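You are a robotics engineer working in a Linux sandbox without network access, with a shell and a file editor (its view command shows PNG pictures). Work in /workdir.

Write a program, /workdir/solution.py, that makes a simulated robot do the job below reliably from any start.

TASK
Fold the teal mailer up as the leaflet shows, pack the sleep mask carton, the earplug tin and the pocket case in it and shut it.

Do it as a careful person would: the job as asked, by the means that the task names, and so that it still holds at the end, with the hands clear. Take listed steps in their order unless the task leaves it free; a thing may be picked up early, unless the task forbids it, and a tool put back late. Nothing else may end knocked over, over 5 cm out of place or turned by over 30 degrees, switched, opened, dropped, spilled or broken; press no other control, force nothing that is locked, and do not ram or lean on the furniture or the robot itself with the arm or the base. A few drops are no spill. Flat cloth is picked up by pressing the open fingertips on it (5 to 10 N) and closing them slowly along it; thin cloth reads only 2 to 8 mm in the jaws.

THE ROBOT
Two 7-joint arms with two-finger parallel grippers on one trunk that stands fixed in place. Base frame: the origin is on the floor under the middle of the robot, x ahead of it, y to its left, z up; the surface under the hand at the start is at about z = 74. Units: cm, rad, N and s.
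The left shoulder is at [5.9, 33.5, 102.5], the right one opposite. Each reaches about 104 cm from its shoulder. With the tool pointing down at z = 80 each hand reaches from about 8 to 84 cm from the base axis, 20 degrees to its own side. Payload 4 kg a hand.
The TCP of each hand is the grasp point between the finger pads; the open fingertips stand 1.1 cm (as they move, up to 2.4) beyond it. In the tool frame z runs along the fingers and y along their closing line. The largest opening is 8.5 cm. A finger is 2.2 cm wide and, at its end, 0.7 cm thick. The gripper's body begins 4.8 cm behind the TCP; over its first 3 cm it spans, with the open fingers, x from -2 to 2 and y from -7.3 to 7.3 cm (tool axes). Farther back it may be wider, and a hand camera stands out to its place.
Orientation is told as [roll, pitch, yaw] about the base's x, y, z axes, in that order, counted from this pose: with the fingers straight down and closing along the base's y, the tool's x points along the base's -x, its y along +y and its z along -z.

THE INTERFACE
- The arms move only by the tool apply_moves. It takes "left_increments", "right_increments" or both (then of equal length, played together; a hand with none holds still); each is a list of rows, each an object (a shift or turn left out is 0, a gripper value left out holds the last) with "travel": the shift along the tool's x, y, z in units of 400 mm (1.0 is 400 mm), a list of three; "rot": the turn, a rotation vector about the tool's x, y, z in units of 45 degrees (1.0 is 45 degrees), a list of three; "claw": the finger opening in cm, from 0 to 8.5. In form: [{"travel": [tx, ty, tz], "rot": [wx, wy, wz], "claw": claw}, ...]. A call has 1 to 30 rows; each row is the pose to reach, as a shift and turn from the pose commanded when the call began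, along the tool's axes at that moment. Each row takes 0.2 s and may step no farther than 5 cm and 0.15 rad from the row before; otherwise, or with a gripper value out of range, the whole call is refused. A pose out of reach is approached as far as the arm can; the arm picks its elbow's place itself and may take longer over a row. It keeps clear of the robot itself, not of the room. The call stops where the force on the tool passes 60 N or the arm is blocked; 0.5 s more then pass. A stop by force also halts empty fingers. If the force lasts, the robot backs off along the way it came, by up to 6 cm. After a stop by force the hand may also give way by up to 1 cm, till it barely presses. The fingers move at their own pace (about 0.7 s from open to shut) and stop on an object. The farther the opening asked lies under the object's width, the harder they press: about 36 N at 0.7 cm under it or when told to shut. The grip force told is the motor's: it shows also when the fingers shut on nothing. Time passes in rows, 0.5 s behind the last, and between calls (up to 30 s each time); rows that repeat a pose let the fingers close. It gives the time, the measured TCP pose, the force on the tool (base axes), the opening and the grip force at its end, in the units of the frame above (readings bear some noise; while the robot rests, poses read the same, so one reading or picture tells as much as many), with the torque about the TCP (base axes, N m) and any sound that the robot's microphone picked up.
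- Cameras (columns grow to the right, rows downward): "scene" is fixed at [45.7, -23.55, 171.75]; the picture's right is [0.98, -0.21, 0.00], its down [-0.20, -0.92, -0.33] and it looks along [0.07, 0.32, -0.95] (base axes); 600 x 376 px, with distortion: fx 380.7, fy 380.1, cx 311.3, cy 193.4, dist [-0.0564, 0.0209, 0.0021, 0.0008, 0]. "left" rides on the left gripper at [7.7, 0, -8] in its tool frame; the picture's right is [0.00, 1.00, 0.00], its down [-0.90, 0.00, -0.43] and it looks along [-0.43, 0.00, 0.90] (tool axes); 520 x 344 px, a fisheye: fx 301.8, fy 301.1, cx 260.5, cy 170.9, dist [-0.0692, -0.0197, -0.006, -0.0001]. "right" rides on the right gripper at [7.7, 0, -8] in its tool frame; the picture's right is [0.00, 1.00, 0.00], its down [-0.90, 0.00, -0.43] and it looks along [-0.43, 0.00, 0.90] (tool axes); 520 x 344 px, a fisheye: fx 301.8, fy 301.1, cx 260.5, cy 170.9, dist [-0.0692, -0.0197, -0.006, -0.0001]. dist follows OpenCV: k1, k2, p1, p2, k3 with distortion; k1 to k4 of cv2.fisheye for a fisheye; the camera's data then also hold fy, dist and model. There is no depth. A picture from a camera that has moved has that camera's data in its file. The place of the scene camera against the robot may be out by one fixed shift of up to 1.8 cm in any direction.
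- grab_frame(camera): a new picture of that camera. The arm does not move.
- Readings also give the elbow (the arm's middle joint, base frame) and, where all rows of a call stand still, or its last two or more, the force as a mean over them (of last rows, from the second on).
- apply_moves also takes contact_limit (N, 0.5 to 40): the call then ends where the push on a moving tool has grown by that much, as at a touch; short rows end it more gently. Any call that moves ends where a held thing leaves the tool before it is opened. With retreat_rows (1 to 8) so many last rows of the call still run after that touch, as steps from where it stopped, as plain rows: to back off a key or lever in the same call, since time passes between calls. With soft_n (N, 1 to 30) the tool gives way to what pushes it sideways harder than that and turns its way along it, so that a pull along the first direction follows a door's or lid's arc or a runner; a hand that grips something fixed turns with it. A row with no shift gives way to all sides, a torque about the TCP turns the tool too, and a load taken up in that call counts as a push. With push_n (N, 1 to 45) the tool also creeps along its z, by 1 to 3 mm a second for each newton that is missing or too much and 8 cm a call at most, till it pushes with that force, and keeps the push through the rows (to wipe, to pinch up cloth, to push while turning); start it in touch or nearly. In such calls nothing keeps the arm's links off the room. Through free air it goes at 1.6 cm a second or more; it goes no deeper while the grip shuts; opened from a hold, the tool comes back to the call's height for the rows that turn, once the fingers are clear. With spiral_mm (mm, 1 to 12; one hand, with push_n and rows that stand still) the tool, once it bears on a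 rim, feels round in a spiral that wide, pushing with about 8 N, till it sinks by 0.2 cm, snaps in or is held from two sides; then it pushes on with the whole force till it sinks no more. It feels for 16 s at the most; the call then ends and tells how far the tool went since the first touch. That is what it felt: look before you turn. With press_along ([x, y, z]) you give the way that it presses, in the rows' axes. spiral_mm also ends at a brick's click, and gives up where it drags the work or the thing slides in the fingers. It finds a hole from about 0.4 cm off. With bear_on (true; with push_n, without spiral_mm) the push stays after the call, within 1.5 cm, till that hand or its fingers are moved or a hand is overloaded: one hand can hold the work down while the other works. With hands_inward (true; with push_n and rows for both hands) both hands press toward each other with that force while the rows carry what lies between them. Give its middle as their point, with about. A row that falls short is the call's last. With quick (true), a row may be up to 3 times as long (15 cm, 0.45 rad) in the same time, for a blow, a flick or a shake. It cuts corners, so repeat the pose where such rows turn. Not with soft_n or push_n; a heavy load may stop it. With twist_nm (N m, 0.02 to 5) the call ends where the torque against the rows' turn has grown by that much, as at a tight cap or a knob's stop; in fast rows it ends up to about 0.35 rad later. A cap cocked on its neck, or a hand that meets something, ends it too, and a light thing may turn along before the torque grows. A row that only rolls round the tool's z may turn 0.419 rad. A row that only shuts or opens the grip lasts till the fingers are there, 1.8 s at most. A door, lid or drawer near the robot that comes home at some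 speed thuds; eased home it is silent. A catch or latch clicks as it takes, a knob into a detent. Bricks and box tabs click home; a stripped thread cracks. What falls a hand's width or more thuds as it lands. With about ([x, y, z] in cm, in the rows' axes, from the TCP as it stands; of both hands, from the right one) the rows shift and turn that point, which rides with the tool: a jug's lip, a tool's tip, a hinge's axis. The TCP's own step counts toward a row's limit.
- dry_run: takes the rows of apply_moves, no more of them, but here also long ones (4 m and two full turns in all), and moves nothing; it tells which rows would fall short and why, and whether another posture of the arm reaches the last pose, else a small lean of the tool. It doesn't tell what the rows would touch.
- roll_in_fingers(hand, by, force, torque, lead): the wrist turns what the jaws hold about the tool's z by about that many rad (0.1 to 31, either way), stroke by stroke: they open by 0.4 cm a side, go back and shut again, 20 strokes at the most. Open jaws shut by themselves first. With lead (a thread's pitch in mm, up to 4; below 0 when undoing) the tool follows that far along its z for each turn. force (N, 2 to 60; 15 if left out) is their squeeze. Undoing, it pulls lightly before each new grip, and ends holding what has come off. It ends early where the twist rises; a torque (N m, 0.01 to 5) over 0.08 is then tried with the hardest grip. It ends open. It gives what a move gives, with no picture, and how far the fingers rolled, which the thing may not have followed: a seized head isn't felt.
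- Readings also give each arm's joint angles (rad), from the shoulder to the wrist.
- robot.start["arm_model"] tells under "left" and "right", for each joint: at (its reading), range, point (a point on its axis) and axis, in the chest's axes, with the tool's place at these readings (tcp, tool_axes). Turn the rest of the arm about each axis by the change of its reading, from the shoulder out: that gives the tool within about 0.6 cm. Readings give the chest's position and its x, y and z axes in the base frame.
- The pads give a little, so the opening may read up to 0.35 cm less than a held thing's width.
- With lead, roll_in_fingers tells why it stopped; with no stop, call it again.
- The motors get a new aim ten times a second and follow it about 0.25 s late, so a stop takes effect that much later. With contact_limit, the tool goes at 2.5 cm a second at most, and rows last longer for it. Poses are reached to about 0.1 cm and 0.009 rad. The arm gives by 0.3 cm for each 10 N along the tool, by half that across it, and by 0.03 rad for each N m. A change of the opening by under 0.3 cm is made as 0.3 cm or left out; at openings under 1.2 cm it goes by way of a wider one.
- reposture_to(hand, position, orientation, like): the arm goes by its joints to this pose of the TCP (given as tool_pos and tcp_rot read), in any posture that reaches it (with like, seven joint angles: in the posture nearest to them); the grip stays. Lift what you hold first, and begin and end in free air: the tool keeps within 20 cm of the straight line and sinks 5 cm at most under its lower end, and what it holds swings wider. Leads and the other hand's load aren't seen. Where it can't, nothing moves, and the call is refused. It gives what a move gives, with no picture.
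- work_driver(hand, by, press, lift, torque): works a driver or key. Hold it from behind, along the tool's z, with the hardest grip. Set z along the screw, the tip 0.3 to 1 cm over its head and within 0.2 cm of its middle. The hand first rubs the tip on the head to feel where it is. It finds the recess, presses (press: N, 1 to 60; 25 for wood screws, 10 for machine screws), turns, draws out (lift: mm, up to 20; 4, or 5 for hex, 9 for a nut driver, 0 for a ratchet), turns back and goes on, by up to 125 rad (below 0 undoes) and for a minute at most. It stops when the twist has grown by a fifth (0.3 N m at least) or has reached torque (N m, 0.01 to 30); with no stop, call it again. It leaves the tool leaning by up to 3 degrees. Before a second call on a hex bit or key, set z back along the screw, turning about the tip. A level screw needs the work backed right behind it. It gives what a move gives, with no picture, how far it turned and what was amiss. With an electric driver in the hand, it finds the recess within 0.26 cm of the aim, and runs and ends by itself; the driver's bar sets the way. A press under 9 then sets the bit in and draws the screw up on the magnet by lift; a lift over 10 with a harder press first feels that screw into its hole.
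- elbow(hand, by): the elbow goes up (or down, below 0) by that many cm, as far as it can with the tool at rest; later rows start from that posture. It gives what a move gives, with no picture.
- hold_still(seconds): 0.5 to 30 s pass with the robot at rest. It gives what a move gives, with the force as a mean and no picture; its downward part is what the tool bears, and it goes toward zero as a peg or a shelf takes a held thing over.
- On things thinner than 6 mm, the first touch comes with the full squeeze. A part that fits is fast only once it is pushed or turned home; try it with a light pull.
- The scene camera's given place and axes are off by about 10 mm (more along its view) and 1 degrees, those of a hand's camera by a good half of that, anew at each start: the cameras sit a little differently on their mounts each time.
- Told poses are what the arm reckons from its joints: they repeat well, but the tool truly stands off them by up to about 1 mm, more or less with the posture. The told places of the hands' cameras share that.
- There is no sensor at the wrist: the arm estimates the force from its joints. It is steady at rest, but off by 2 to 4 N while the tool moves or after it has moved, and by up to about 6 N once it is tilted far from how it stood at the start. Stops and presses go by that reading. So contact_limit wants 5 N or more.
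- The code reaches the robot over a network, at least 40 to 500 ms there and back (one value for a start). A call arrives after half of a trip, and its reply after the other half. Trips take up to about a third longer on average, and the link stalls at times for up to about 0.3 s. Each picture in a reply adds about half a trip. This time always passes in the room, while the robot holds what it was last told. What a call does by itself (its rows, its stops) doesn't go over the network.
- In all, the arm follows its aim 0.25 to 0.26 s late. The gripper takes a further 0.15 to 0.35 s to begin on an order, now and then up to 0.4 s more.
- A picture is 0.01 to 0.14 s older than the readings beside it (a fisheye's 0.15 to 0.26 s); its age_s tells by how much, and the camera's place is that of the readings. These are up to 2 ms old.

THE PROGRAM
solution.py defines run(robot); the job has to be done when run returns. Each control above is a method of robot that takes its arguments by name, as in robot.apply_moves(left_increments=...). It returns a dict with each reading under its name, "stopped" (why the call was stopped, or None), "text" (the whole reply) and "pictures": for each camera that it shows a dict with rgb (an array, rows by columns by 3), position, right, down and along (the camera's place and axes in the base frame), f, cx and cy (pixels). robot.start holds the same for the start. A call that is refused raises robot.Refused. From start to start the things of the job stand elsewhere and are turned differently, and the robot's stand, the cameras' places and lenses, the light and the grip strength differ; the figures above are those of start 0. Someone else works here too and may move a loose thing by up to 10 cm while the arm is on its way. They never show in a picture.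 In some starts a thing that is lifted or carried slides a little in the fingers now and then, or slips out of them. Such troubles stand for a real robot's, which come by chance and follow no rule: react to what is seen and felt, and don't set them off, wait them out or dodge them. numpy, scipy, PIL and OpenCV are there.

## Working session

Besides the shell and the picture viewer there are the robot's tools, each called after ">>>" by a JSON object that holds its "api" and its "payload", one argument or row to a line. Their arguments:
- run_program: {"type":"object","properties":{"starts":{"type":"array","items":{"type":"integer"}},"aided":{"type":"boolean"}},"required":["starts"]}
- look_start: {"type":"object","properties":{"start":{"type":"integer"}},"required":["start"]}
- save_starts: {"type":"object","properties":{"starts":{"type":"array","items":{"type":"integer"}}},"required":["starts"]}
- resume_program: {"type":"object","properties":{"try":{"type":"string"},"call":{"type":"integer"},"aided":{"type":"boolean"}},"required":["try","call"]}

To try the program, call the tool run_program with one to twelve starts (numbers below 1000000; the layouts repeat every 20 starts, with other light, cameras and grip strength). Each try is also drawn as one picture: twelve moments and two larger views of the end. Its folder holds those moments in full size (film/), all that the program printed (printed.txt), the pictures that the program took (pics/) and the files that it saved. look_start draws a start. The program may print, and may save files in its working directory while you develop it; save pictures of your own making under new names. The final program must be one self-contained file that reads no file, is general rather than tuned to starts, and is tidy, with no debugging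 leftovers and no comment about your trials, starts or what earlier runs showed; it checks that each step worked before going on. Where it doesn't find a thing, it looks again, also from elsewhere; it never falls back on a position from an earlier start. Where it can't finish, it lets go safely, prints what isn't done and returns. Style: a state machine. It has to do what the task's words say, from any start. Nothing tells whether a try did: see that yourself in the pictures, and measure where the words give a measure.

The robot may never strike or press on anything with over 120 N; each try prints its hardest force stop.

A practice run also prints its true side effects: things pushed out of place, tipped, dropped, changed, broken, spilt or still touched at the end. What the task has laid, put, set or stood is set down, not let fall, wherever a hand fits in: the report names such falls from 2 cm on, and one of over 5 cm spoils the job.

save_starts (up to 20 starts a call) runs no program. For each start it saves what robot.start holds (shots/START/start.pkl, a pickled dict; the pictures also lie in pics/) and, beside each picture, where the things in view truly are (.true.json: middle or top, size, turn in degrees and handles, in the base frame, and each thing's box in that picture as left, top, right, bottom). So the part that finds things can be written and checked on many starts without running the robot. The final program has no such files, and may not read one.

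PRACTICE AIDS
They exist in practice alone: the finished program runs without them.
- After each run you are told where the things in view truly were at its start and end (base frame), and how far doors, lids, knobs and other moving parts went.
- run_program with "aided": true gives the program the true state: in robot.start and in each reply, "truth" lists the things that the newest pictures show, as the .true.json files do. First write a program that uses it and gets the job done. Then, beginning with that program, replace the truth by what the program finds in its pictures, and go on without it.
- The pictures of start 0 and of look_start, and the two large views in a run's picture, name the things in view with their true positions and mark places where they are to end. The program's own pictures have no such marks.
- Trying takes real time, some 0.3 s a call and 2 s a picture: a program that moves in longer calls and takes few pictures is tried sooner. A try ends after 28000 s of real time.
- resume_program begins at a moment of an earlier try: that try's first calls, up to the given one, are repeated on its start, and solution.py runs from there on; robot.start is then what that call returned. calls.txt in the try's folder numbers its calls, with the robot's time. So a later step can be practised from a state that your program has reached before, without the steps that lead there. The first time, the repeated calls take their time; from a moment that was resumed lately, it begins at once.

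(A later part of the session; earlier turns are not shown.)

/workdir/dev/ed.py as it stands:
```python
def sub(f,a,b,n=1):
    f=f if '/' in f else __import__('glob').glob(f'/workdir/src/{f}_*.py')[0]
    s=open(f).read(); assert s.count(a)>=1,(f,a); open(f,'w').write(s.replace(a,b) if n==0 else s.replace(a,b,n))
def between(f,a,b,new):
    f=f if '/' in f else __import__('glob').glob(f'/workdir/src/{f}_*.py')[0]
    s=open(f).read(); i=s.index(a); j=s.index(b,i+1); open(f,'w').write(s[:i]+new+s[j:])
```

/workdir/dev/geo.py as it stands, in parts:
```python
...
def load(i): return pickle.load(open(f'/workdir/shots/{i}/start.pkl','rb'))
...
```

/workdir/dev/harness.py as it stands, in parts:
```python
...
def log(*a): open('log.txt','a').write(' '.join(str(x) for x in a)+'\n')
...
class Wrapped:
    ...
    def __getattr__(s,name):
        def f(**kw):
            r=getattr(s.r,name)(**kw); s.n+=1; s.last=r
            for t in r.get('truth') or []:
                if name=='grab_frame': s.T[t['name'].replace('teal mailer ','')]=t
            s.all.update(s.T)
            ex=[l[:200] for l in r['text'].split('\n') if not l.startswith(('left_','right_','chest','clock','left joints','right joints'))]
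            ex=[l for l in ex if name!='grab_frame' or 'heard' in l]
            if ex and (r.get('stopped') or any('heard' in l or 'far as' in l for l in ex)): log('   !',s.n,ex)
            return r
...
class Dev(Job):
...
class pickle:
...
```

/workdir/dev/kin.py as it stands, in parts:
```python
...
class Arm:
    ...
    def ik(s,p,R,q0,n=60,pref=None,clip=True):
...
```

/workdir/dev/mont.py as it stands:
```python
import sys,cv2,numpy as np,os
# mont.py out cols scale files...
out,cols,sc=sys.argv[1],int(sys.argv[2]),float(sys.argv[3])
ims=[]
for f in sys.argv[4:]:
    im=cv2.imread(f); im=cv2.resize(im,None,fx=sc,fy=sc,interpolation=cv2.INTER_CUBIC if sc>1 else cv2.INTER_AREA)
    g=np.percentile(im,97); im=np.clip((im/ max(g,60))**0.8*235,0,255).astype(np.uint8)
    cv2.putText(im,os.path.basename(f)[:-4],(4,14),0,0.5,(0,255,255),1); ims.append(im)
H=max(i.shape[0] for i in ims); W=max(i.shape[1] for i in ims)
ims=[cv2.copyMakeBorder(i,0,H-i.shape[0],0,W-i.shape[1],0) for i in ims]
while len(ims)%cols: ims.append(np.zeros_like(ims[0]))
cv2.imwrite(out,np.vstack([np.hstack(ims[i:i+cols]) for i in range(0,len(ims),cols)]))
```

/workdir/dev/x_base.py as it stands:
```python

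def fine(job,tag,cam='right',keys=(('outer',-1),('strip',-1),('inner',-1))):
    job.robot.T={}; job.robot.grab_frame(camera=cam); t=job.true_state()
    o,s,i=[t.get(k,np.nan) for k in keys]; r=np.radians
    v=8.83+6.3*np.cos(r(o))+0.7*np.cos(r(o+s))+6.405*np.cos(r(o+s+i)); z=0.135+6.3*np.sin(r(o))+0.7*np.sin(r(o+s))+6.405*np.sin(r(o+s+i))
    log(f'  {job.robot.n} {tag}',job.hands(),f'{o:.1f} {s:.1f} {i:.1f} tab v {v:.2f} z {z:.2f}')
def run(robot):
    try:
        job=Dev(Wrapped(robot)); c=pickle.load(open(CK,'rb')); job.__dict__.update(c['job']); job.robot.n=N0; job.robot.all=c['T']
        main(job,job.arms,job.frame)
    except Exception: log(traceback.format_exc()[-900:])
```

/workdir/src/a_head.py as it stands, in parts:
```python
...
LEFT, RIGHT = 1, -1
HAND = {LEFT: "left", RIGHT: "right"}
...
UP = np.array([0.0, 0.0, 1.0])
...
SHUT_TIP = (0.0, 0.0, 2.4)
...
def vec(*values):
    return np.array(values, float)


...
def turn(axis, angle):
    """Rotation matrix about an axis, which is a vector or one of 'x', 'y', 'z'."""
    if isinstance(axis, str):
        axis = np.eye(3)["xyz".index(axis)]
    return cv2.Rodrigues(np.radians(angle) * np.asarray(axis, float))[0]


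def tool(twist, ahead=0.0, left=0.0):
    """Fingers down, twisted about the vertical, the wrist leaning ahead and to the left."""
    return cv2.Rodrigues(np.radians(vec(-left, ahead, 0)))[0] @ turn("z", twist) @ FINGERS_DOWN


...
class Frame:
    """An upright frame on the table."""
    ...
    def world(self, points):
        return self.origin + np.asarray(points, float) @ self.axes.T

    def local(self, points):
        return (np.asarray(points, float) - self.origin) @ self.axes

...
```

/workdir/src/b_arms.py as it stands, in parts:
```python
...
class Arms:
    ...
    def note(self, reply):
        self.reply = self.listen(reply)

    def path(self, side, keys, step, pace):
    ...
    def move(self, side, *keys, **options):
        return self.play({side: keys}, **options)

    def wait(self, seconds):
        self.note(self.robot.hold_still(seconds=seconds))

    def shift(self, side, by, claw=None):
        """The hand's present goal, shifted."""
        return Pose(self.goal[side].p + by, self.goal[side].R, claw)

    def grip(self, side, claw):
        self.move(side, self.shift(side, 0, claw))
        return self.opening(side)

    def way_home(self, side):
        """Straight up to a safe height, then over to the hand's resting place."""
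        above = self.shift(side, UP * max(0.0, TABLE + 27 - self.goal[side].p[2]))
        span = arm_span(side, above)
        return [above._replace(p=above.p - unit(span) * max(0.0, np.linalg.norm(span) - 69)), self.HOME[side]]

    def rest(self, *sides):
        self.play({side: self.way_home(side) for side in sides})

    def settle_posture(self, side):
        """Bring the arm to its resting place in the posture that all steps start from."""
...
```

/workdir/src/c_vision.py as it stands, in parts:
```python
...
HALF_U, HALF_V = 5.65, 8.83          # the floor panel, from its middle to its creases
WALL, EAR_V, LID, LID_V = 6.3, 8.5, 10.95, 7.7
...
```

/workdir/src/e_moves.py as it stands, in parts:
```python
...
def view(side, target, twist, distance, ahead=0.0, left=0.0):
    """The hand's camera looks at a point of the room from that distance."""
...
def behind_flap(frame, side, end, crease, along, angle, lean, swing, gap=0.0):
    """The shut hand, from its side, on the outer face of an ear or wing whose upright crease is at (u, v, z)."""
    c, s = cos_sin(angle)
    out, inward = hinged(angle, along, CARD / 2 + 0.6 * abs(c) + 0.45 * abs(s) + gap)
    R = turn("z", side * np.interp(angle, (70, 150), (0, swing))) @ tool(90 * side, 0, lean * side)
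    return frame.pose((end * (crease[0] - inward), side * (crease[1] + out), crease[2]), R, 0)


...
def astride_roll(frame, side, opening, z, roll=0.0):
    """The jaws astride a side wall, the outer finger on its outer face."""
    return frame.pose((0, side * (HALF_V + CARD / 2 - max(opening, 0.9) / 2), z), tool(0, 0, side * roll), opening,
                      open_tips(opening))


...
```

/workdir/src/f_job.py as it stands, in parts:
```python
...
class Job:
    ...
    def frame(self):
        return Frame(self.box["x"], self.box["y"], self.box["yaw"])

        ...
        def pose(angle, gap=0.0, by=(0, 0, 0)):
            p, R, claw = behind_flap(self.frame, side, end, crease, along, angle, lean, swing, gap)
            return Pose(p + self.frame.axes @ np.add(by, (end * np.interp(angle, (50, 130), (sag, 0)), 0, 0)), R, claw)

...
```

```bash
cd /workdir; for s in 1 3 9; do grep -E "o0.95 \|" runs/072_start$s/log.txt | head -1| cut -c1-200; done; ls runs/072_start5/pics | tail -4; ls runs/072_start8/pics | tail -4; ls runs/072_start2/pics | tail -4; python3 dev/mont.py /tmp/m.png 3 0.75 $(ls runs/072_start5/pics/*scene.png | tail -1) $(ls runs/072_start8/pics/*scene.png | tail -1) $(ls runs/072_start2/pics/*scene.png | tail -1) $(ls runs/072_start5/pics/*left.png | tail -1) $(ls runs/072_start8/pics/*left.png | tail -1) $(ls runs/072_start2/pics/*left.png | tail -1); cat dev/kin.py dev/mock.py
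```

```text
  163 o0.95 |l[2.5 8.6 3. ] F[-2. -1.  4.] o0.28 |r[-0.1 -8.5  0.8] F[0. 3. 4.] o0.93 [44.8, 14.7, 74.2] 0 t 0 ri111 rs69 BA91
  163 o0.95 |l[2.6 8.6 3. ] F[ 1. -1.  1.] o0.32 |r[-0.1 -8.5  0.8] F[ 0.  4. -1.] o0.96 [46.9, 14.0, 74.2] 0 t 0 ri111 rs69 BA91
  156 o0.95 |l[2.6 8.7 3.1] F[0. 1. 3.] o0.26 |r[ 0.  -8.4  0.8] F[-0.  2.  0.] o0.96 [45.0, 22.5, 74.1] 1 t 0 ri111 rs69 BA91
155_left.json
155_left.png
156_right.json
156_right.png
141_left.json
141_left.png
142_right.json
142_right.png
102_left.json
102_left.png
103_right.json
103_right.png
import numpy as np
from scipy.spatial.transform import Rotation as Rot
from geo import load
def rodr(a,t):
    K=np.array([[0,-a[2],a[1]],[a[2],0,-a[0]],[-a[1],a[0],0]]); return np.eye(3)+np.sin(t)*K+(1-np.cos(t))*K@K
class Arm:
    def __init__(s,m,chest):
        s.at=np.array(m['at']); s.lim=np.array(m['range']); s.pt=np.array(m['point'])+chest
        s.ax=np.array(m['axis']); s.ax/=np.linalg.norm(s.ax,axis=1)[:,None]; s.tcp=np.array(m['tcp'])+chest; s.R=np.array(m['tool_axes']).T
    def fk(s,q):
        R=np.eye(3); t=np.zeros(3); P=[];A=[]
        for i in range(7):
            P.append(R@s.pt[i]+t); A.append(R@s.ax[i])
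            Q=rodr(s.ax[i],q[i]-s.at[i]); t=t+R@(s.pt[i]-Q@s.pt[i]); R=R@Q
        return R@s.tcp+t,R@s.R,np.array(P),np.array(A)
    def ik(s,p,R,q0,n=60,pref=None,clip=True):
        q=np.array(q0,float)
        for k in range(n):
            t,Q,P,A=s.fk(q)
            e=np.r_[(p-t)/30,Rot.from_matrix(R@Q.T).as_rotvec()]
            J=np.vstack([np.cross(A,t-P).T/30,A.T])
            Ji=J.T@np.linalg.inv(J@J.T+1e-4*np.eye(6)); d=Ji@e
            if pref is not None: d+=(np.eye(7)-Ji@J)@(pref(q))*(k<n-8)
            elif np.linalg.norm(e)<1e-4: break
            q+=d*min(1,0.4/max(abs(d).max(),1e-9))
            if clip: q=np.clip(q,s.lim[:,0],s.lim[:,1])
        t,Q,P,A=s.fk(q)
        return q,np.linalg.norm(p-t)+30*Rot.from_matrix(R@Q.T).magnitude(),P
S=load(0); ARM={h:Arm(S['arm_model'][h],np.array(S['chest position'])) for h in ('left','right')}
import sys,os
src=''.join(open(f).read() for f in sorted(__import__('glob').glob('/workdir/src/[a-f]_*.py')))
exec(compile(src,'src','exec'))
class Mock:
    class Refused(Exception): pass
    def __init__(s):
        s.P={1:(vec(50,20,100),tool(0)),-1:(vec(50,-20,105),tool(0))}; s.o={1:8.5,-1:8.5}; s.t=0; s.n=0; s.start=s.reply(); s.trace=[]
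    def reply(s):
        r=dict(stopped=None,text='',clock=s.t); s.n+=1
        for h,n in HAND.items():
            r[n+'_tool_pos']=list(s.P[h][0]); r[n+'_tcp_rot']=list(Rotation.from_matrix(s.P[h][1]@FINGERS_DOWN).as_euler('xyz')); r[n+'_opening']=max(s.o[h],0.27); r[n+'_force']=[0,0,15]
        return r
    def apply_moves(s,**kw):
        n=0; base=dict(s.P)
        for i in range(30):
            for h,nm in HAND.items():
                rows=kw.get(nm+'_increments')
                if not rows or i>=len(rows): continue
                assert len(rows)<=30; r=rows[i]; p,R=base[h]; n=i+1
                q=p+R@np.array(r['travel'])*40; Q=R@Rotation.from_rotvec(np.array(r['rot'])*np.pi/4).as_matrix()
                assert np.linalg.norm(q-s.P[h][0])<=5 and Rotation.from_matrix(s.P[h][1].T@Q).magnitude()<=0.15,(q-s.P[h][0],Rotation.from_matrix(s.P[h][1].T@Q).magnitude())
                s.P[h]=(q,Q); s.o[h]=r.get('claw',s.o[h])
            if n==i+1: s.trace.append((s.state,dict(s.P),dict(s.o)))
        s.t+=0.2*n+0.7; return s.reply()
    def hold_still(s,seconds): s.t+=seconds; return s.reply()
class M(Job):
    def shoot(s,side): return None
    def measure(s,*a,**k): pass
    def peek(s,*a): pass
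    def step(s,st): s.robot.state=st; print(st,s.robot.n,round(s.robot.t),end='; '); return super().step(st)
if __name__=='__main__':
  for x,y,yaw,edge,ty in ((41,30,4,19,4),(47,19,73,32,-12)):
    r=Mock(); j=M(r); j.box.update(x=x,y=y,yaw=yaw); j.edge=edge; j.tray=np.array([(a,ty) for a in np.arange(25,55.)])
    if hasattr(j,'things'): exec(open('/workdir/dev/mock_things.py').read())
    j.run('square_up'); print(r.n,r.t)
    W={}
    for st,P,o in r.trace:
        w={h:P[h][0]-31*P[h][1][:,2] for h in HAND}; a=W.setdefault(st,[])
        a.append([np.linalg.norm(w[1]-shoulder(1)),np.linalg.norm(w[-1]-shoulder(-1)),w[1][1],min(np.linalg.norm(P[1][0]-P[1][1][:,2]*a_-P[-1][0]+P[-1][1][:,2]*b_) for a_ in (6,12,20,31) for b_ in (6,12,20,31)),np.linalg.norm(w[-1]-shoulder(1))])
    for st,a in W.items():
        a=np.array(a); print(f'  {st:18s} reach L {a[:,0].min():.0f}-{a[:,0].max():.0f} R {a[:,1].min():.0f}-{a[:,1].max():.0f} wristY {a[:,2].max():.0f} hands {a[:,3].min():.0f} Rw-Ls {a[:,4].min():.0f}')
```

View /tmp/m.png

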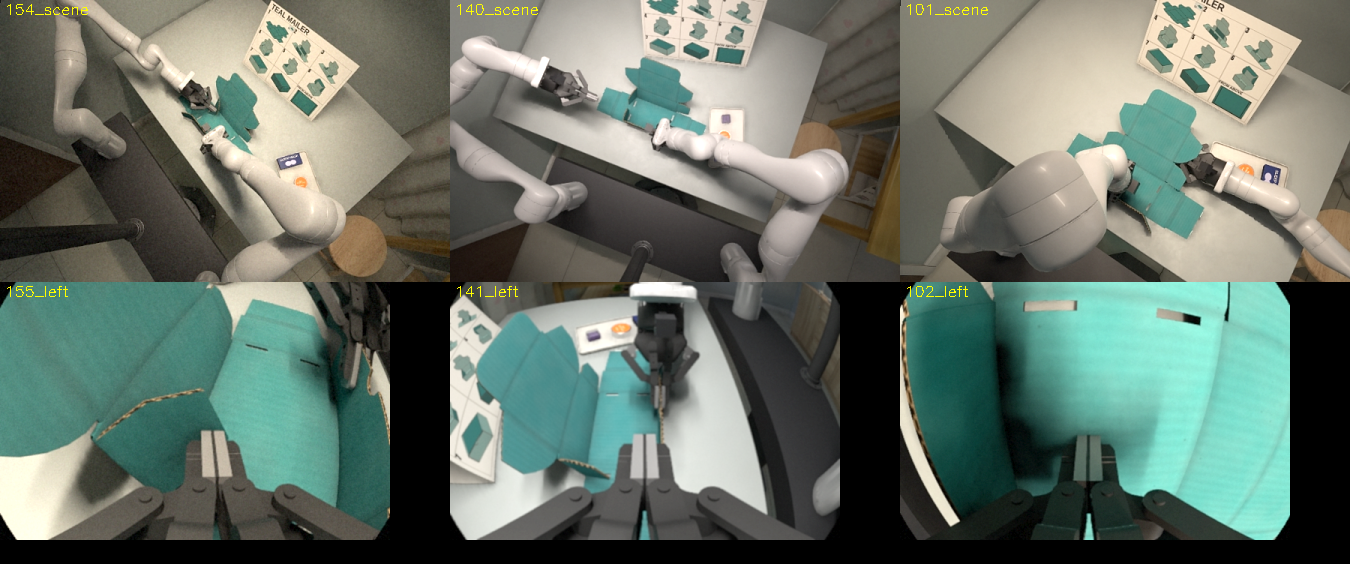

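```bash
cd /workdir/dev; cat > /tmp/k.py <<'EOF'
import sys; sys.path.insert(0,'/workdir/dev')
from kin import *
import mock
from mock import *
np.set_printoptions(precision=2,suppress=True,linewidth=200)
A=ARM['left']; print(A.lim.T); print(A.pt); print(A.ax)
def postures(A,p,R,n=40):
    out=[]; rng=np.random.default_rng(0)
    for k in range(n):
        q0=np.array([-0.55,0.3,-0.3,1.7,0.1,1.2,1.9])+rng.normal(size=7)*[0.8,0.5,0.9,0.3,0.9,0.4,1.0]
        q,e,P=A.ik(p,R,np.clip(q0,A.lim[:,0],A.lim[:,1]))
        if e<0.1: out.append(np.r_[P[3],q])
    out=np.array(out); return out[np.argsort(out[:,1])]
F=Frame(45,14,0)
for a in (-12,70,145,168):
    ps=behind_flap(F,1,1,(HALF_U+0.3,EAR_V,2.6),3.8,a,64,18)
    o=postures(A,ps.p,ps.R); print(a,'wrist',ps.p-31*ps.R[:,2]); print(o[np.linspace(0,len(o)-1,6).astype(int)])
EOF
python3 /tmp/k.py; grep -h "elbow" ../runs/0[0-5]*/log.txt | head -5 | cut -c1-200
```

```text
[[-3.05 -2.2  -3.05  0.03 -3.05 -2.04 -3.05]
 [ 3.05  2.2   3.05  2.53  3.05  2.04  3.05]]
[[  6.    33.    89.65]
 [  5.91  33.53 102.49]
 [ 15.56  35.89 121.04]
 [ 25.05  37.09 139.79]
 [ 41.72  25.81 134.33]
 [ 50.33  20.34 131.46]
 [ 50.33  20.33 114.71]]
[[ 0.    0.   -1.  ]
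 [-0.17  0.98  0.  ]
 [ 0.46  0.08  0.88]
 [ 0.43  0.85 -0.31]
 [ 0.81 -0.52 -0.27]
 [ 0.54  0.84  0.  ]
 [ 0.   -0.   -1.  ]]
-12 wrist [52.54 56.07 91.24]
[[ 46.64  34.44 113.34  -0.02   1.3    0.77   1.57   1.71  -1.9   -0.2 ]
 [ 42.85  44.88 118.98  -0.3    1.16   0.27   1.56  -1.14   1.52   2.84]
 [ 36.77  56.88 118.41  -0.65   1.19  -0.31   1.54  -0.74   1.17   2.58]
 [ 33.1   62.65 115.04  -0.81   1.28  -0.62   1.53  -0.45   1.03   2.35]
 [ 29.86  66.82 110.14  -0.94   1.4   -0.88   1.53  -0.12   0.96   2.09]
 [ 26.56  69.73 102.45  -1.04   1.59  -1.18   1.52   0.3    0.98   1.75]]
70 wrist [47.64 54.54 91.24]
[[ 47.16  29.76 110.66   0.1    1.36   0.94   1.76   1.67  -2.04  -0.02]
 [ 42.06  44.88 120.63  -0.3    1.12   0.27   1.74  -1.14   1.45   2.97]
 [ 35.12  57.91 119.86  -0.69   1.15  -0.33   1.73  -0.76   1.06   2.68]
 [ 31.14  63.79 116.32  -0.87   1.24  -0.62   1.72  -0.47   0.92   2.44]
 [ 27.87  67.73 111.78  -0.99   1.36  -0.85   1.72  -0.16   0.85   2.17]
 [ 24.3   70.85 104.51  -1.1    1.54  -1.11   1.71   0.25   0.85   1.8 ]]
145 wrist [39.33 48.62 91.24]
[[ 34.13  58.53 120.59  -0.72   1.13  -0.38   2.07  -1.27   0.78   3.05]
 [ 30.92  63.36 117.66   2.21  -1.21   2.56   2.09  -1.06   0.59   2.94]
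 [ 28.18  66.75 114.33  -0.97   1.3   -0.75   2.06  -0.88   0.44   2.74]
 [ 24.76  70.13 108.87  -1.08   1.43  -0.95   2.05  -0.31   0.3    2.21]
 [ 24.16  70.61 107.74  -1.1    1.46  -0.98   2.05  -0.16   0.29   2.07]
 [ 22.45  71.7  104.22  -1.15   1.54  -1.08   2.05   0.31   0.3    1.62]]
168 wrist [40.09 47.5  91.24]
[[ 34.45  58.51 120.11  -0.72   1.14  -0.42   2.06  -1.31   0.74   3.05]
 [ 31.72  62.85 117.33   2.24  -1.22   2.54   2.09  -1.12   0.56   2.96]
 [ 28.95  66.46 113.66  -0.95   1.31  -0.78   2.05  -0.93   0.4    2.76]
 [ 25.77  69.71 108.2   -1.06   1.45  -0.97   2.04  -0.32   0.26   2.19]
 [ 25.32  70.08 107.32  -1.07   1.47  -0.99   2.04  -0.18   0.25   2.06]
 [ 23.87  71.07 104.18  -1.11   1.54  -1.08   2.04   0.31   0.26   1.6 ]]
```

```bash
cd /workdir/dev; cat > /tmp/e.py <<'EOF'
exec(open('/workdir/dev/ed.py').read())
sub('/workdir/dev/harness.py',"            for t in r.get('truth') or []:","""            if 'left_elbow' in r: open('joints.txt','a').write(' '.join(f'{v:.2f}' for v in [s.n]+[x for h in ('left','right') for k in ('tool_pos','tcp_rot','elbow','joint angles') for x in r[h+'_'+k]])+'\\n')
            for t in r.get('truth') or []:""")
EOF
python3 /tmp/e.py; cat > /tmp/k2.py <<'EOF'
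exec(open('/tmp/k.py').read().split('F=Frame')[0].replace('print(A.lim.T); print(A.pt); print(A.ax)',''))
F=Frame(45,14,0)
for roll in (-30,30):
  for a in (-12,168):
    ps=behind_flap(F,1,1,(HALF_U+0.3,EAR_V,2.6),3.8,a,64,18); R=ps.R@turn('z',roll)
    o=postures(A,ps.p,R); o=o[o[:,3]<1]; print(roll,a,'cam',F.local(ps.p+R@vec(7.7,0,-8))); print(o[np.linspace(0,len(o)-1,4).astype(int)])
EOF
python3 /tmp/k2.py; python3 - <<'EOF'
import pickle
s=pickle.load(open('/workdir/shots/0/start.pkl','rb')); print([k for k in s.keys()])
EOF
```

```text
-30 -12 cam [11.39 18.47 13.15]
[[ 47.2   32.16 111.02   0.04   1.35   0.89   1.57   1.64  -2.01  -0.71]
 [ 41.93  46.92 119.39  -0.36   1.15   0.18   1.55  -1.08   1.46   2.28]
 [ 33.55  62.01 115.56  -0.8    1.26  -0.58   1.53  -0.49   1.04   1.86]
 [ 27.26  69.27 104.42  -1.02   1.54  -1.11   1.52   0.2    0.97   1.31]]
-30 168 cam [ 6.04 12.25 13.15]
[[ 46.18  23.56 110.73   0.25   1.36   0.94   2.09  -1.77   2.04   2.56]
 [ 39.94  47.55 122.66  -0.39   1.07   0.02   2.07  -1.49   1.13   2.62]
 [ 29.3   66.04 114.18  -0.94   1.3   -0.76   2.05  -0.97   0.42   2.27]
 [ 20.74  71.84  95.69  -1.18   1.75  -1.29   2.04  -2.09  -0.44  -2.75]]
30 -12 cam [ 3.69 18.47 13.15]
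[[ 47.3   31.75 110.5    0.05   1.37   0.91   1.57  -1.52   2.03  -2.8 ]
 [ 35.89  58.36 117.79  -0.69   1.2   -0.38   1.54  -0.68   1.13   3.05]
 [ 32.49  63.51 114.26  -0.84   1.3   -0.67   1.53  -0.39   1.01   2.83]
 [ 26.11  69.95 101.03  -1.05   1.62  -1.23   1.52   0.37   1.     2.22]]
30 168 cam [-1.28  9.87 13.15]
[[ 45.76  28.14 115.39   0.14   1.25   0.76   2.09   1.44  -1.83   0.5 ]
 [ 27.27  68.32 110.95  -1.01   1.38  -0.88   2.05  -0.68   0.31   3.05]
 [ 27.27  68.32 110.95  -1.01   1.38  -0.88   2.05  -0.68   0.31   3.05]
 [ 21.64  71.87  98.44  -1.17   1.68  -1.23   2.04   0.89   0.37   1.58]]
['stopped', 'text', 'clock', 'left_tool_pos', 'left_tcp_rot', 'left_force', 'left_ft_torque', 'left_opening', 'left_gripper_force', 'left_joint angles', 'left_elbow', 'right_tool_pos', 'right_tcp_rot', 'right_force', 'right_ft_torque', 'right_opening', 'right_gripper_force', 'right_joint angles', 'right_elbow', 'chest position', 'chest axes', 'pictures', 'arm_model']
```

```bash
cd /workdir; cat > /tmp/xx.py <<'EOF'
def run(robot):
    try:
        job=Dev(Wrapped(robot)); arms=job.arms; F=Frame(45,14,0)
        def show(tag): r=arms.reply; log(tag,np.array(r['left_elbow']),np.array2string(np.array(r['left_joint angles']),precision=2))
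        for side in HAND:
            arms.move(side, arms.shift(side, vec(-4, 0, max(0.0, 106 - arms.goal[side].p[2])), 8.5)); arms.settle_posture(side)
        for roll,lean,up in ((0,64,0),(-30,64,0),(-30,64,1),(0,48,0),(-20,52,1)):
            arms.rest(LEFT); arms.settle_posture(LEFT); show(f'== {roll} {lean} {up} home')
            arms.move(LEFT,view(LEFT,F.world((2,0,5)),35,34,-10,30)); show('view')
            arms.move(LEFT,F.pose((3,15,22),tool(90,0,35),0)); show('pre')
            for a in (-12,70,168,50):
                p=behind_flap(F,1,1,(HALF_U+0.3,EAR_V,2.6),3.8,a,lean,18)
                arms.move(LEFT,F.pose(F.local(p.p+p.R@vec(*SHUT_TIP)),p.R@turn('z',roll),0))
                if up and a==-12: show('before'); arms.note(job.robot.elbow(hand='left',by=10))
                show(a)
            for a in (-30,162):
                p=behind_flap(F,1,-1,(HALF_U,EAR_V,3),3.6,a,lean,0)
                arms.move(LEFT,F.pose(F.local(p.p+p.R@vec(*SHUT_TIP)),p.R@turn('z',roll),0)); show(f'f{a}')
            arms.move(LEFT,arms.way_home(LEFT)[0]); show('up')
            arms.move(LEFT,view(LEFT,F.world((2,0,5)),35,34,-10,30)); show('view')
    except Exception: log(traceback.format_exc()[-900:])
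EOF
dev/mk "PEEK=[]" /tmp/xx.py
```

```text
(no output)
```

>>> {"api": "run_program", "payload": {
  "starts": [3],
  "aided": true
}}

```text
start 3: the program ran to its end; ended at 137 s after 66 calls; force stops 0; side effects: none; picture: runs/073_start3/film.png
truly, at the start (base frame, cm): teal mailer middle [54.5, 20.7, 74.1], turned -71.0 degrees; sleep mask carton middle [59.0, -23.8, 75.3], turned 173.0 degrees; teal mailer inside top [54.9, 20.9, 74.3], turned -71.0 degrees; earplug tin middle [60.2, -16.4, 75.3], turned 161.0 degrees; pocket case middle [60.9, -9.4, 75.3], turned 177.0 degrees; teal mailer front wall middle [46.2, 17.9, 74.1], turned to 0.0 degrees (shut 90.0, open 0.0); teal mailer left front ear middle [42.7, 28.3, 74.1], turned to -0.0 degrees (shut 90.0, open 0.0); order tray middle [60.1, -16.9, 74.5], turned 171.0 degrees; teal mailer left outer wall middle [50.6, 32.1, 74.1], turned to -0.0 degrees (shut 90.0, open 0.0); teal mailer right front ear middle [49.9, 7.5, 74.1], turned to -0.0 degrees (shut 90.0, open 0.0); teal mailer left wall top middle [49.4, 35.4, 74.1], turned to 0.0 degrees (shut 90.0, open 0.0); teal mailer left inner wall middle [48.3, 38.6, 74.1], turned to 0.0 degrees (shut 90.0, open 0.0); teal mailer right outer wall middle [58.4, 9.4, 74.1], turned to -0.0 degrees (shut 90.0, open 0.0); teal mailer right inner wall middle [60.7, 2.9, 74.1], turned to 0.0 degrees (shut 90.0, open 0.0); teal mailer back wall middle [62.8, 23.6, 74.1], turned to -0.0 degrees (shut 90.0, open 0.0); teal mailer left back ear middle [59.1, 34.0, 74.1], turned to 0.0 degrees (shut 90.0, open 0.0)
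truly, at the end (base frame, cm): teal mailer middle [54.5, 20.7, 74.1], turned -71.0 degrees; sleep mask carton middle [59.0, -23.8, 75.3], turned 173.0 degrees; teal mailer inside top [54.9, 20.9, 74.3], turned -71.0 degrees; earplug tin middle [60.2, -16.4, 75.3], turned 161.0 degrees; pocket case middle [60.9, -9.4, 75.3], turned 177.0 degrees; teal mailer left front ear middle [42.7, 28.3, 74.1], turned to -0.0 degrees (shut 90.0, open 0.0); teal mailer front wall middle [46.2, 17.9, 74.1], turned to 0.0 degrees (shut 90.0, open 0.0); teal mailer left outer wall middle [50.6, 32.1, 74.1], turned to -0.0 degrees (shut 90.0, open 0.0); teal mailer left wall top middle [49.4, 35.4, 74.1], turned to 0.0 degrees (shut 90.0, open 0.0); teal mailer left inner wall middle [48.3, 38.6, 74.1], turned to 0.0 degrees (shut 90.0, open 0.0); teal mailer left back ear middle [59.1, 34.0, 74.1], turned to 0.0 degrees (shut 90.0, open 0.0); teal mailer back wall middle [62.8, 23.6, 74.1], turned to -0.0 degrees (shut 90.0, open 0.0); teal mailer right front ear middle [49.9, 7.5, 74.1], turned to -0.0 degrees (shut 90.0, open 0.0); teal mailer right outer wall middle [58.4, 9.4, 74.1], turned to -0.0 degrees (shut 90.0, open 0.0); teal mailer right wall top middle [59.6, 6.1, 74.1], turned to 0.0 degrees (shut 90.0, open 0.0); teal mailer left lid wing middle [67.7, 35.9, 74.1], turned to 0.0 degrees (shut 90.0, open 0.0)
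truly, parts that move: teal mailer front wall turns from 90 (shut) to 0 (open) degrees: 0 at the start, 0 to 0 on the way, 0 at the end; teal mailer left front ear turns from 90 (shut) to 0 (open) degrees: -0 at the start, -0 to -0 on the way, -0 at the end; teal mailer left outer wall turns from 90 (shut) to 0 (open) degrees: -0 at the start, -0 to -0 on the way, -0 at the end; teal mailer right front ear turns from 90 (shut) to 0 (open) degrees: -0 at the start, -0 to -0 on the way, -0 at the end; teal mailer left wall top turns from 90 (shut) to 0 (open) degrees: 0 at the start, 0 to 0 on the way, 0 at the end; teal mailer left inner wall turns from 90 (shut) to 0 (open) degrees: 0 at the start, 0 to 0 on the way, 0 at the end; teal mailer right outer wall turns from 90 (shut) to 0 (open) degrees: -0 at the start, -0 to -0 on the way, -0 at the end; teal mailer right inner wall turns from 90 (shut) to 0 (open) degrees: 0 at the start, 0 to 0 on the way, 0 at the end
```

```bash
cd /workdir; dev/lg | cut -c1-160
```

```text
runs/073_start3
== 0 64 0 home [ 13.3  39.6 143.4] [-0.68  0.24 -0.28  1.68  0.08  1.23  1.95]
view [ 11.3  39.3 143.7] [-0.79  0.2  -0.6   1.98 -0.53  0.99  3.02]
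pre [ 21.6  43.8 140. ] [-0.57  0.47 -0.33  1.69 -0.47  1.22  2.05]
-12 [ 35.6  59.1 117.2] [-0.71  1.22 -0.42  1.53 -0.65  1.12  2.52]
70 [ 33.6  60.4 118.7] [-0.77  1.18 -0.44  1.73 -0.67  1.    2.61]
168 [ 29.8  65.3 115. ] [-0.92  1.28 -0.73  2.06 -1.04  0.45  2.86]
50 [ 33.2  61.1 118.1] [-0.79  1.2  -0.47  1.68 -0.62  1.02  2.56]
f-30 [ 27.   65.1 119.8] [-0.98  1.15 -0.48  2.03 -0.58  0.84  2.75]
f162 [ 31.6  62.4 118.4] [-0.84  1.19 -0.57  2.   -0.68  0.74  2.68]
up [ 19.3  52.9 137.1] [-0.95  0.62 -0.73  1.99 -0.75  1.16  2.3 ]
view [ 10.9  42.2 143.3] [-1.    0.26 -0.88  1.97 -0.43  0.95  2.93]
== -30 64 0 home [ 13.2  39.6 143.4] [-0.68  0.24 -0.28  1.68  0.06  1.23  1.96]
view [ 11.5  39.3 143.7] [-0.78  0.21 -0.59  1.97 -0.52  0.99  3.02]
pre [ 21.7  44.  139.9] [-0.58  0.48 -0.35  1.69 -0.45  1.21  2.04]
-12 [ 36.6  57.3 118.2] [-0.66  1.19 -0.33  1.53 -0.72  1.16  2.04]
70 [ 35.   57.9 120. ] [-0.69  1.15 -0.33  1.73 -0.76  1.06  2.16]
168 [ 32.6  61.4 118.5] [-0.8   1.19 -0.55  2.05 -1.22  0.61  2.46]
50 [ 34.9  58.4 119.5] [-0.71  1.16 -0.34  1.68 -0.73  1.09  2.12]
f-30 [ 29.8  62.  121.6] [-0.87  1.1  -0.32  2.04 -0.72  0.92  2.37]
f162 [ 33.8  58.8 120.7] [-0.73  1.13 -0.41  2.   -0.83  0.84  2.3 ]
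up [ 20.7  48.9 138.6] [-0.8   0.55 -0.5   1.99 -0.83  1.25  1.87]
view [ 11.2  40.5 143.6] [-0.89  0.23 -0.73  1.97 -0.48  0.96  2.98]
== -30 64 1 home [ 13.2  39.6 143.4] [-0.69  0.24 -0.29  1.68  0.07  1.23  1.95]
view [ 11.4  39.4 143.7] [-0.8   0.21 -0.61  1.98 -0.52  0.99  3.01]
pre [ 21.7  43.9 140. ] [-0.57  0.48 -0.33  1.68 -0.47  1.22  2.05]
before [ 36.8  56.9 118.3] [-0.65  1.19 -0.31  1.54 -0.75  1.17  2.06]
   ! 34 ['left hand out of reach, approached as far as the arm can: row 1']
-12 [ 37.9  54.9 119. ] [-0.59  1.17 -0.21  1.54 -0.83  1.22  2.12]
70 [ 36.3  55.9 120.6] [-0.63  1.13 -0.23  1.74 -0.84  1.12  2.23]
168 [ 34.9  57.6 120.6] [-0.69  1.13 -0.39  2.05 -1.32  0.77  2.53]
50 [ 36.3  56.2 120.2] [-0.64  1.14 -0.23  1.69 -0.82  1.15  2.19]
f-30 [ 31.8  59.6 122.4] [-0.79  1.08 -0.21  2.04 -0.81  1.    2.46]
f162 [ 35.6  55.9 121.7] [-0.64  1.1  -0.29  2.   -0.94  0.94  2.4 ]
up [ 21.5  46.8 139.1] [-0.7   0.52 -0.36  1.99 -0.88  1.31  1.93]
view [ 11.5  39.  143.8] [-0.75  0.2  -0.55  1.98 -0.54  1.    3.04]
== 0 48 0 home [ 13.4  39.1 143.5] [-0.64  0.23 -0.23  1.69  0.06  1.23  1.96]
view [ 11.6  38.9 143.8] [-0.73  0.2  -0.53  1.97 -0.54  1.01  3.04]
pre [ 21.8  43.6 140. ] [-0.56  0.47 -0.3   1.69 -0.48  1.23  2.07]
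-12 [ 35.3  53.2 125. ] [-0.59  1.01 -0.36  1.66 -0.61  0.93  2.39]
70 [ 33.3  54.2 126.5] [-0.64  0.97 -0.41  1.85 -0.64  0.8   2.48]
168 [ 32.   57.1 125.1] [-0.73  1.01 -0.67  2.1  -1.07  0.32  2.63]
50 [ 33.5  54.3 126.2] [-0.64  0.98 -0.39  1.8  -0.63  0.84  2.47]
f-30 [ 27.9  57.7 128.6] [-0.83  0.91 -0.44  2.17 -0.67  0.65  2.7 ]
f162 [ 32.3  53.9 127.8] [-0.65  0.93 -0.49  2.11 -0.79  0.59  2.63]
up [ 17.   43.3 141.8] [-0.71  0.37 -0.53  1.96 -0.7   1.17  2.16]
view [ 11.3  39.8 143.7] [-0.83  0.22 -0.65  1.97 -0.5   0.99  3.01]
== -20 52 1 home [ 13.4  39.3 143.4] [-0.65  0.24 -0.24  1.68  0.06  1.23  1.96]
view [ 11.4  39.  143.8] [-0.75  0.2  -0.56  1.98 -0.53  0.99  3.04]
pre [ 21.8  43.8 140. ] [-0.57  0.47 -0.32  1.69 -0.47  1.22  2.06]
before [ 35.7  54.1 123.5] [-0.6   1.05 -0.33  1.63 -0.66  0.99  2.11]
   ! 59 ['left hand out of reach, approached as far as the arm can: row 1']
-12 [ 36.6  51.9 124.3] [-0.54  1.03 -0.23  1.64 -0.75  1.04  2.18]
70 [ 35.   52.4 126. ] [-0.57  0.98 -0.25  1.83 -0.8   0.94  2.29]
168 [ 33.8  54.1 126. ] [-0.63  0.98 -0.46  2.1  -1.31  0.54  2.54]
50 [ 35.3  52.4 125.5] [-0.57  0.99 -0.23  1.77 -0.78  0.98  2.27]
f-30 [ 30.5  55.7 128.1] [-0.73  0.92 -0.25  2.15 -0.83  0.81  2.54]
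f162 [ 34.   52.2 127.3] [-0.58  0.95 -0.33  2.08 -0.93  0.74  2.45]
up [ 18.5  42.1 141.6] [-0.59  0.38 -0.32  1.97 -0.79  1.24  1.94]
view [ 11.6  38.3 143.8] [-0.69  0.19 -0.47  1.98 -0.56  1.    3.06]
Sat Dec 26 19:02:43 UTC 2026
```

```bash
cd /workdir; cat > /tmp/x.py <<'EOF'
CK='/workdir/runs/072_start0/ckpt0125.pkl'; N0=145
def main(job,arms,frame):
    side=RIGHT
    for o,z in ((4.6,1.6),(3.8,1.0),(3.0,0.9),(2.3,0.9),(1.7,0.9),(1.3,0.9)):
        arms.move(side,astride_roll(frame,side,o,z),step=0.5)
        if o<2.4: fine(job,f'{o}')
    out=frame.axes@vec(0,side,0)
    for k in range(6):
        arms.move(side,arms.shift(side,0.2*out-0.08*UP)); arms.wait(1); fine(job,f'out {k} clicks {arms.clicks}')
        if arms.clicks: break
    arms.wait(3); fine(job,'wait')
    arms.grip(side,3); fine(job,'open')
EOF
cat dev/x_base.py /tmp/x.py > /tmp/xx.py; dev/mk "PEEK=[]" /tmp/xx.py
```

```text
(no output)
```

>>> {"api": "resume_program", "payload": {
  "try": "072_start0",
  "call": 145,
  "aided": true
}}

```text
start 0: the program ran to its end; ended at 386 s after 32 calls; force stops 0; side effects: order box left back ear is still touched; order box right inner is still touched; picture: runs/074_start0/film.png
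truly, at the start (base frame, cm): teal mailer middle [48.2, 17.0, 74.1], turned -74.0 degrees; sleep mask carton middle [53.4, -15.0, 75.3], turned 28.0 degrees; teal mailer inside top [48.6, 17.1, 74.3], turned -74.0 degrees; earplug tin middle [56.7, -21.7, 75.3], turned 16.0 degrees; pocket case middle [60.1, -27.8, 75.3], turned 32.0 degrees; teal mailer back wall middle [56.7, 19.4, 74.1], turned to -0.0 degrees (shut 90.0, open 0.0); teal mailer left outer wall middle [45.0, 28.6, 74.1], turned to -0.0 degrees (shut 90.0, open 0.0); teal mailer left back ear middle [53.6, 29.9, 74.1], turned to 0.0 degrees (shut 90.0, open 0.0); teal mailer front wall middle [39.7, 14.7, 74.1], turned to 0.0 degrees (shut 90.0, open 0.0); teal mailer left wall top middle [44.0, 32.0, 74.1], turned to 0.0 degrees (shut 90.0, open 0.0); teal mailer left front ear middle [36.9, 25.3, 74.1], turned to -0.0 degrees (shut 90.0, open 0.0); teal mailer lid middle [65.0, 21.7, 74.1], turned to -0.0 degrees (shut 90.0, open 0.0); teal mailer right back ear middle [59.5, 8.8, 74.1], turned to 0.0 degrees (shut 90.0, open 0.0); teal mailer right outer wall middle [51.4, 5.5, 74.1], turned to -0.0 degrees (shut 90.0, open 0.0); teal mailer left lid wing middle [62.3, 31.4, 74.1], turned to 0.0 degrees (shut 90.0, open 0.0); teal mailer left inner wall middle [43.1, 35.3, 74.1], turned to 0.0 degrees (shut 90.0, open 0.0)
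truly, at the end (base frame, cm): teal mailer middle [47.1, 14.2, 74.2], turned -89.0 degrees; sleep mask carton middle [53.4, -15.0, 75.3], turned 28.0 degrees; teal mailer inside top [47.5, 14.2, 74.4], turned -89.0 degrees; earplug tin middle [56.7, -21.7, 75.3], turned 16.0 degrees; pocket case middle [60.1, -27.8, 75.3], turned 32.0 degrees; teal mailer right outer wall middle [47.2, 5.4, 77.4], turned to 89.6 degrees (shut 90.0, open 0.0); teal mailer right inner wall middle [47.2, 6.3, 77.7], turned to 107.3 degrees (shut 90.0, open 0.0); teal mailer left back ear middle [50.0, 22.8, 77.1], turned to 89.4 degrees (shut 90.0, open 0.0); teal mailer right front ear middle [44.0, 5.7, 77.3], turned to 89.5 degrees (shut 90.0, open 0.0); teal mailer right back ear middle [50.2, 5.8, 77.2], turned to 89.5 degrees (shut 90.0, open 0.0); teal mailer right wall top middle [47.2, 5.7, 80.7], turned to 66.6 degrees (shut 90.0, open 0.0); teal mailer left front ear middle [43.8, 22.9, 77.2], turned to 84.1 degrees (shut 90.0, open 0.0); teal mailer left outer wall middle [46.9, 26.2, 74.4], turned to 4.1 degrees (shut 90.0, open 0.0); teal mailer left lid wing middle [52.5, 24.4, 86.0], turned to 0.1 degrees (shut 90.0, open 0.0); teal mailer left wall top middle [46.9, 29.7, 74.6], turned to 0.6 degrees (shut 90.0, open 0.0); teal mailer back wall middle [52.6, 14.3, 77.4], turned to 91.2 degrees (shut 90.0, open 0.0)
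truly, parts that move: teal mailer back wall turns from 90 (shut) to 0 (open) degrees: -0 at the start, -0 to 147.9 on the way, 91.2 at the end; teal mailer left outer wall turns from 90 (shut) to 0 (open) degrees: -0 at the start, -0 to 17.2 on the way, 4.1 at the end; teal mailer left back ear turns from 90 (shut) to 0 (open) degrees: 0 at the start, -21.7 to 151.1 on the way, 89.4 at the end; teal mailer front wall turns from 90 (shut) to 0 (open) degrees: 0 at the start, 0 to 155.1 on the way, 90 at the end; teal mailer left wall top turns from 90 (shut) to 0 (open) degrees: 0 at the start, -0.4 to 0.6 on the way, 0.6 at the end; teal mailer left front ear turns from 90 (shut) to 0 (open) degrees: -0 at the start, -59.1 to 166.4 on the way, 84.1 at the end; teal mailer lid turns from 90 (shut) to 0 (open) degrees: -0 at the start, -0 to 1.8 on the way, 0.4 at the end; teal mailer right back ear turns from 90 (shut) to 0 (open) degrees: 0 at the start, -21.7 to 151.6 on the way, 89.5 at the end
```

```bash
cd /workdir; dev/lg | cut -c1-200
```

```text
runs/074_start0
  150 2.3 |l[2.5 8.6 3. ] F[-1.  1.  3.] o0.27 |r[-0.1 -7.9  0.9] F[-1.  2. -0.] o2.31 89.0 72.9 93.9 tab v 6.70 z 0.44
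  152 1.7 |l[2.5 8.6 3. ] F[-1.  1.  3.] o0.27 |r[-0.  -8.2  0.8] F[-1.  1. -1.] o1.63 89.4 72.1 101.3 tab v 7.43 z 0.30
  154 1.3 |l[2.5 8.6 3. ] F[-1.  2.  3.] o0.27 |r[-0.1 -8.3  0.9] F[-1.  0. -0.] o1.22 89.8 69.5 107.4 tab v 7.83 z 0.29
  157 out 0 clicks 0 |l[2.5 8.5 3. ] F[-1.  1.  3.] o0.27 |r[-0.1 -8.5  0.8] F[-0.  3. -0.] o1.22 89.8 69.5 108.2 tab v 7.92 z 0.28
   ! 158 ['stopped in row 1 (right hand): the held thing left the tool; the commanded pose is now the measured one']
  161 out 1 clicks 0 |l[2.6 8.7 3.1] F[-1. -1. -0.] o0.31 |r[-0.  -8.6  0.8] F[1. 2. 0.] o1.22 90.0 69.3 110.7 tab v 8.18 z 0.28
  164 out 2 clicks 0 |l[2.6 8.6 3.1] F[-2. -2.  0.] o0.31 |r[ 0.1 -8.6  0.8] F[1. 3. 0.] o1.22 90.0 69.3 110.7 tab v 8.18 z 0.28
  167 out 3 clicks 0 |l[2.6 8.5 3. ] F[-2. -3.  1.] o0.31 |r[-0.  -8.7  0.7] F[2. 5. 2.] o1.29 90.0 69.3 110.7 tab v 8.18 z 0.28
  170 out 4 clicks 0 |l[2.5 8.4 3.1] F[-2. -5.  1.] o0.31 |r[ 0.  -8.9  0.7] F[2. 6. 3.] o1.29 90.0 69.3 110.7 tab v 8.18 z 0.28
  173 out 5 clicks 0 |l[2.5 8.3 3.1] F[-1. -6.  0.] o0.31 |r[ 0.  -9.   0.7] F[2. 7. 3.] o1.33 90.0 69.3 110.7 tab v 8.18 z 0.28
  175 wait |l[2.5 8.3 3.1] F[-1. -6.  0.] o0.31 |r[ 0.  -9.   0.7] F[2. 7. 3.] o1.29 90.0 69.3 110.7 tab v 8.18 z 0.28
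  177 open |l[2.6 8.8 3.1] F[0. 1. 0.] o0.27 |r[ 0.1 -8.8  0.8] F[-1.  1.  0.] o3.03 89.7 66.7 107.4 tab v 7.53 z 0.35
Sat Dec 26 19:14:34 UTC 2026
```

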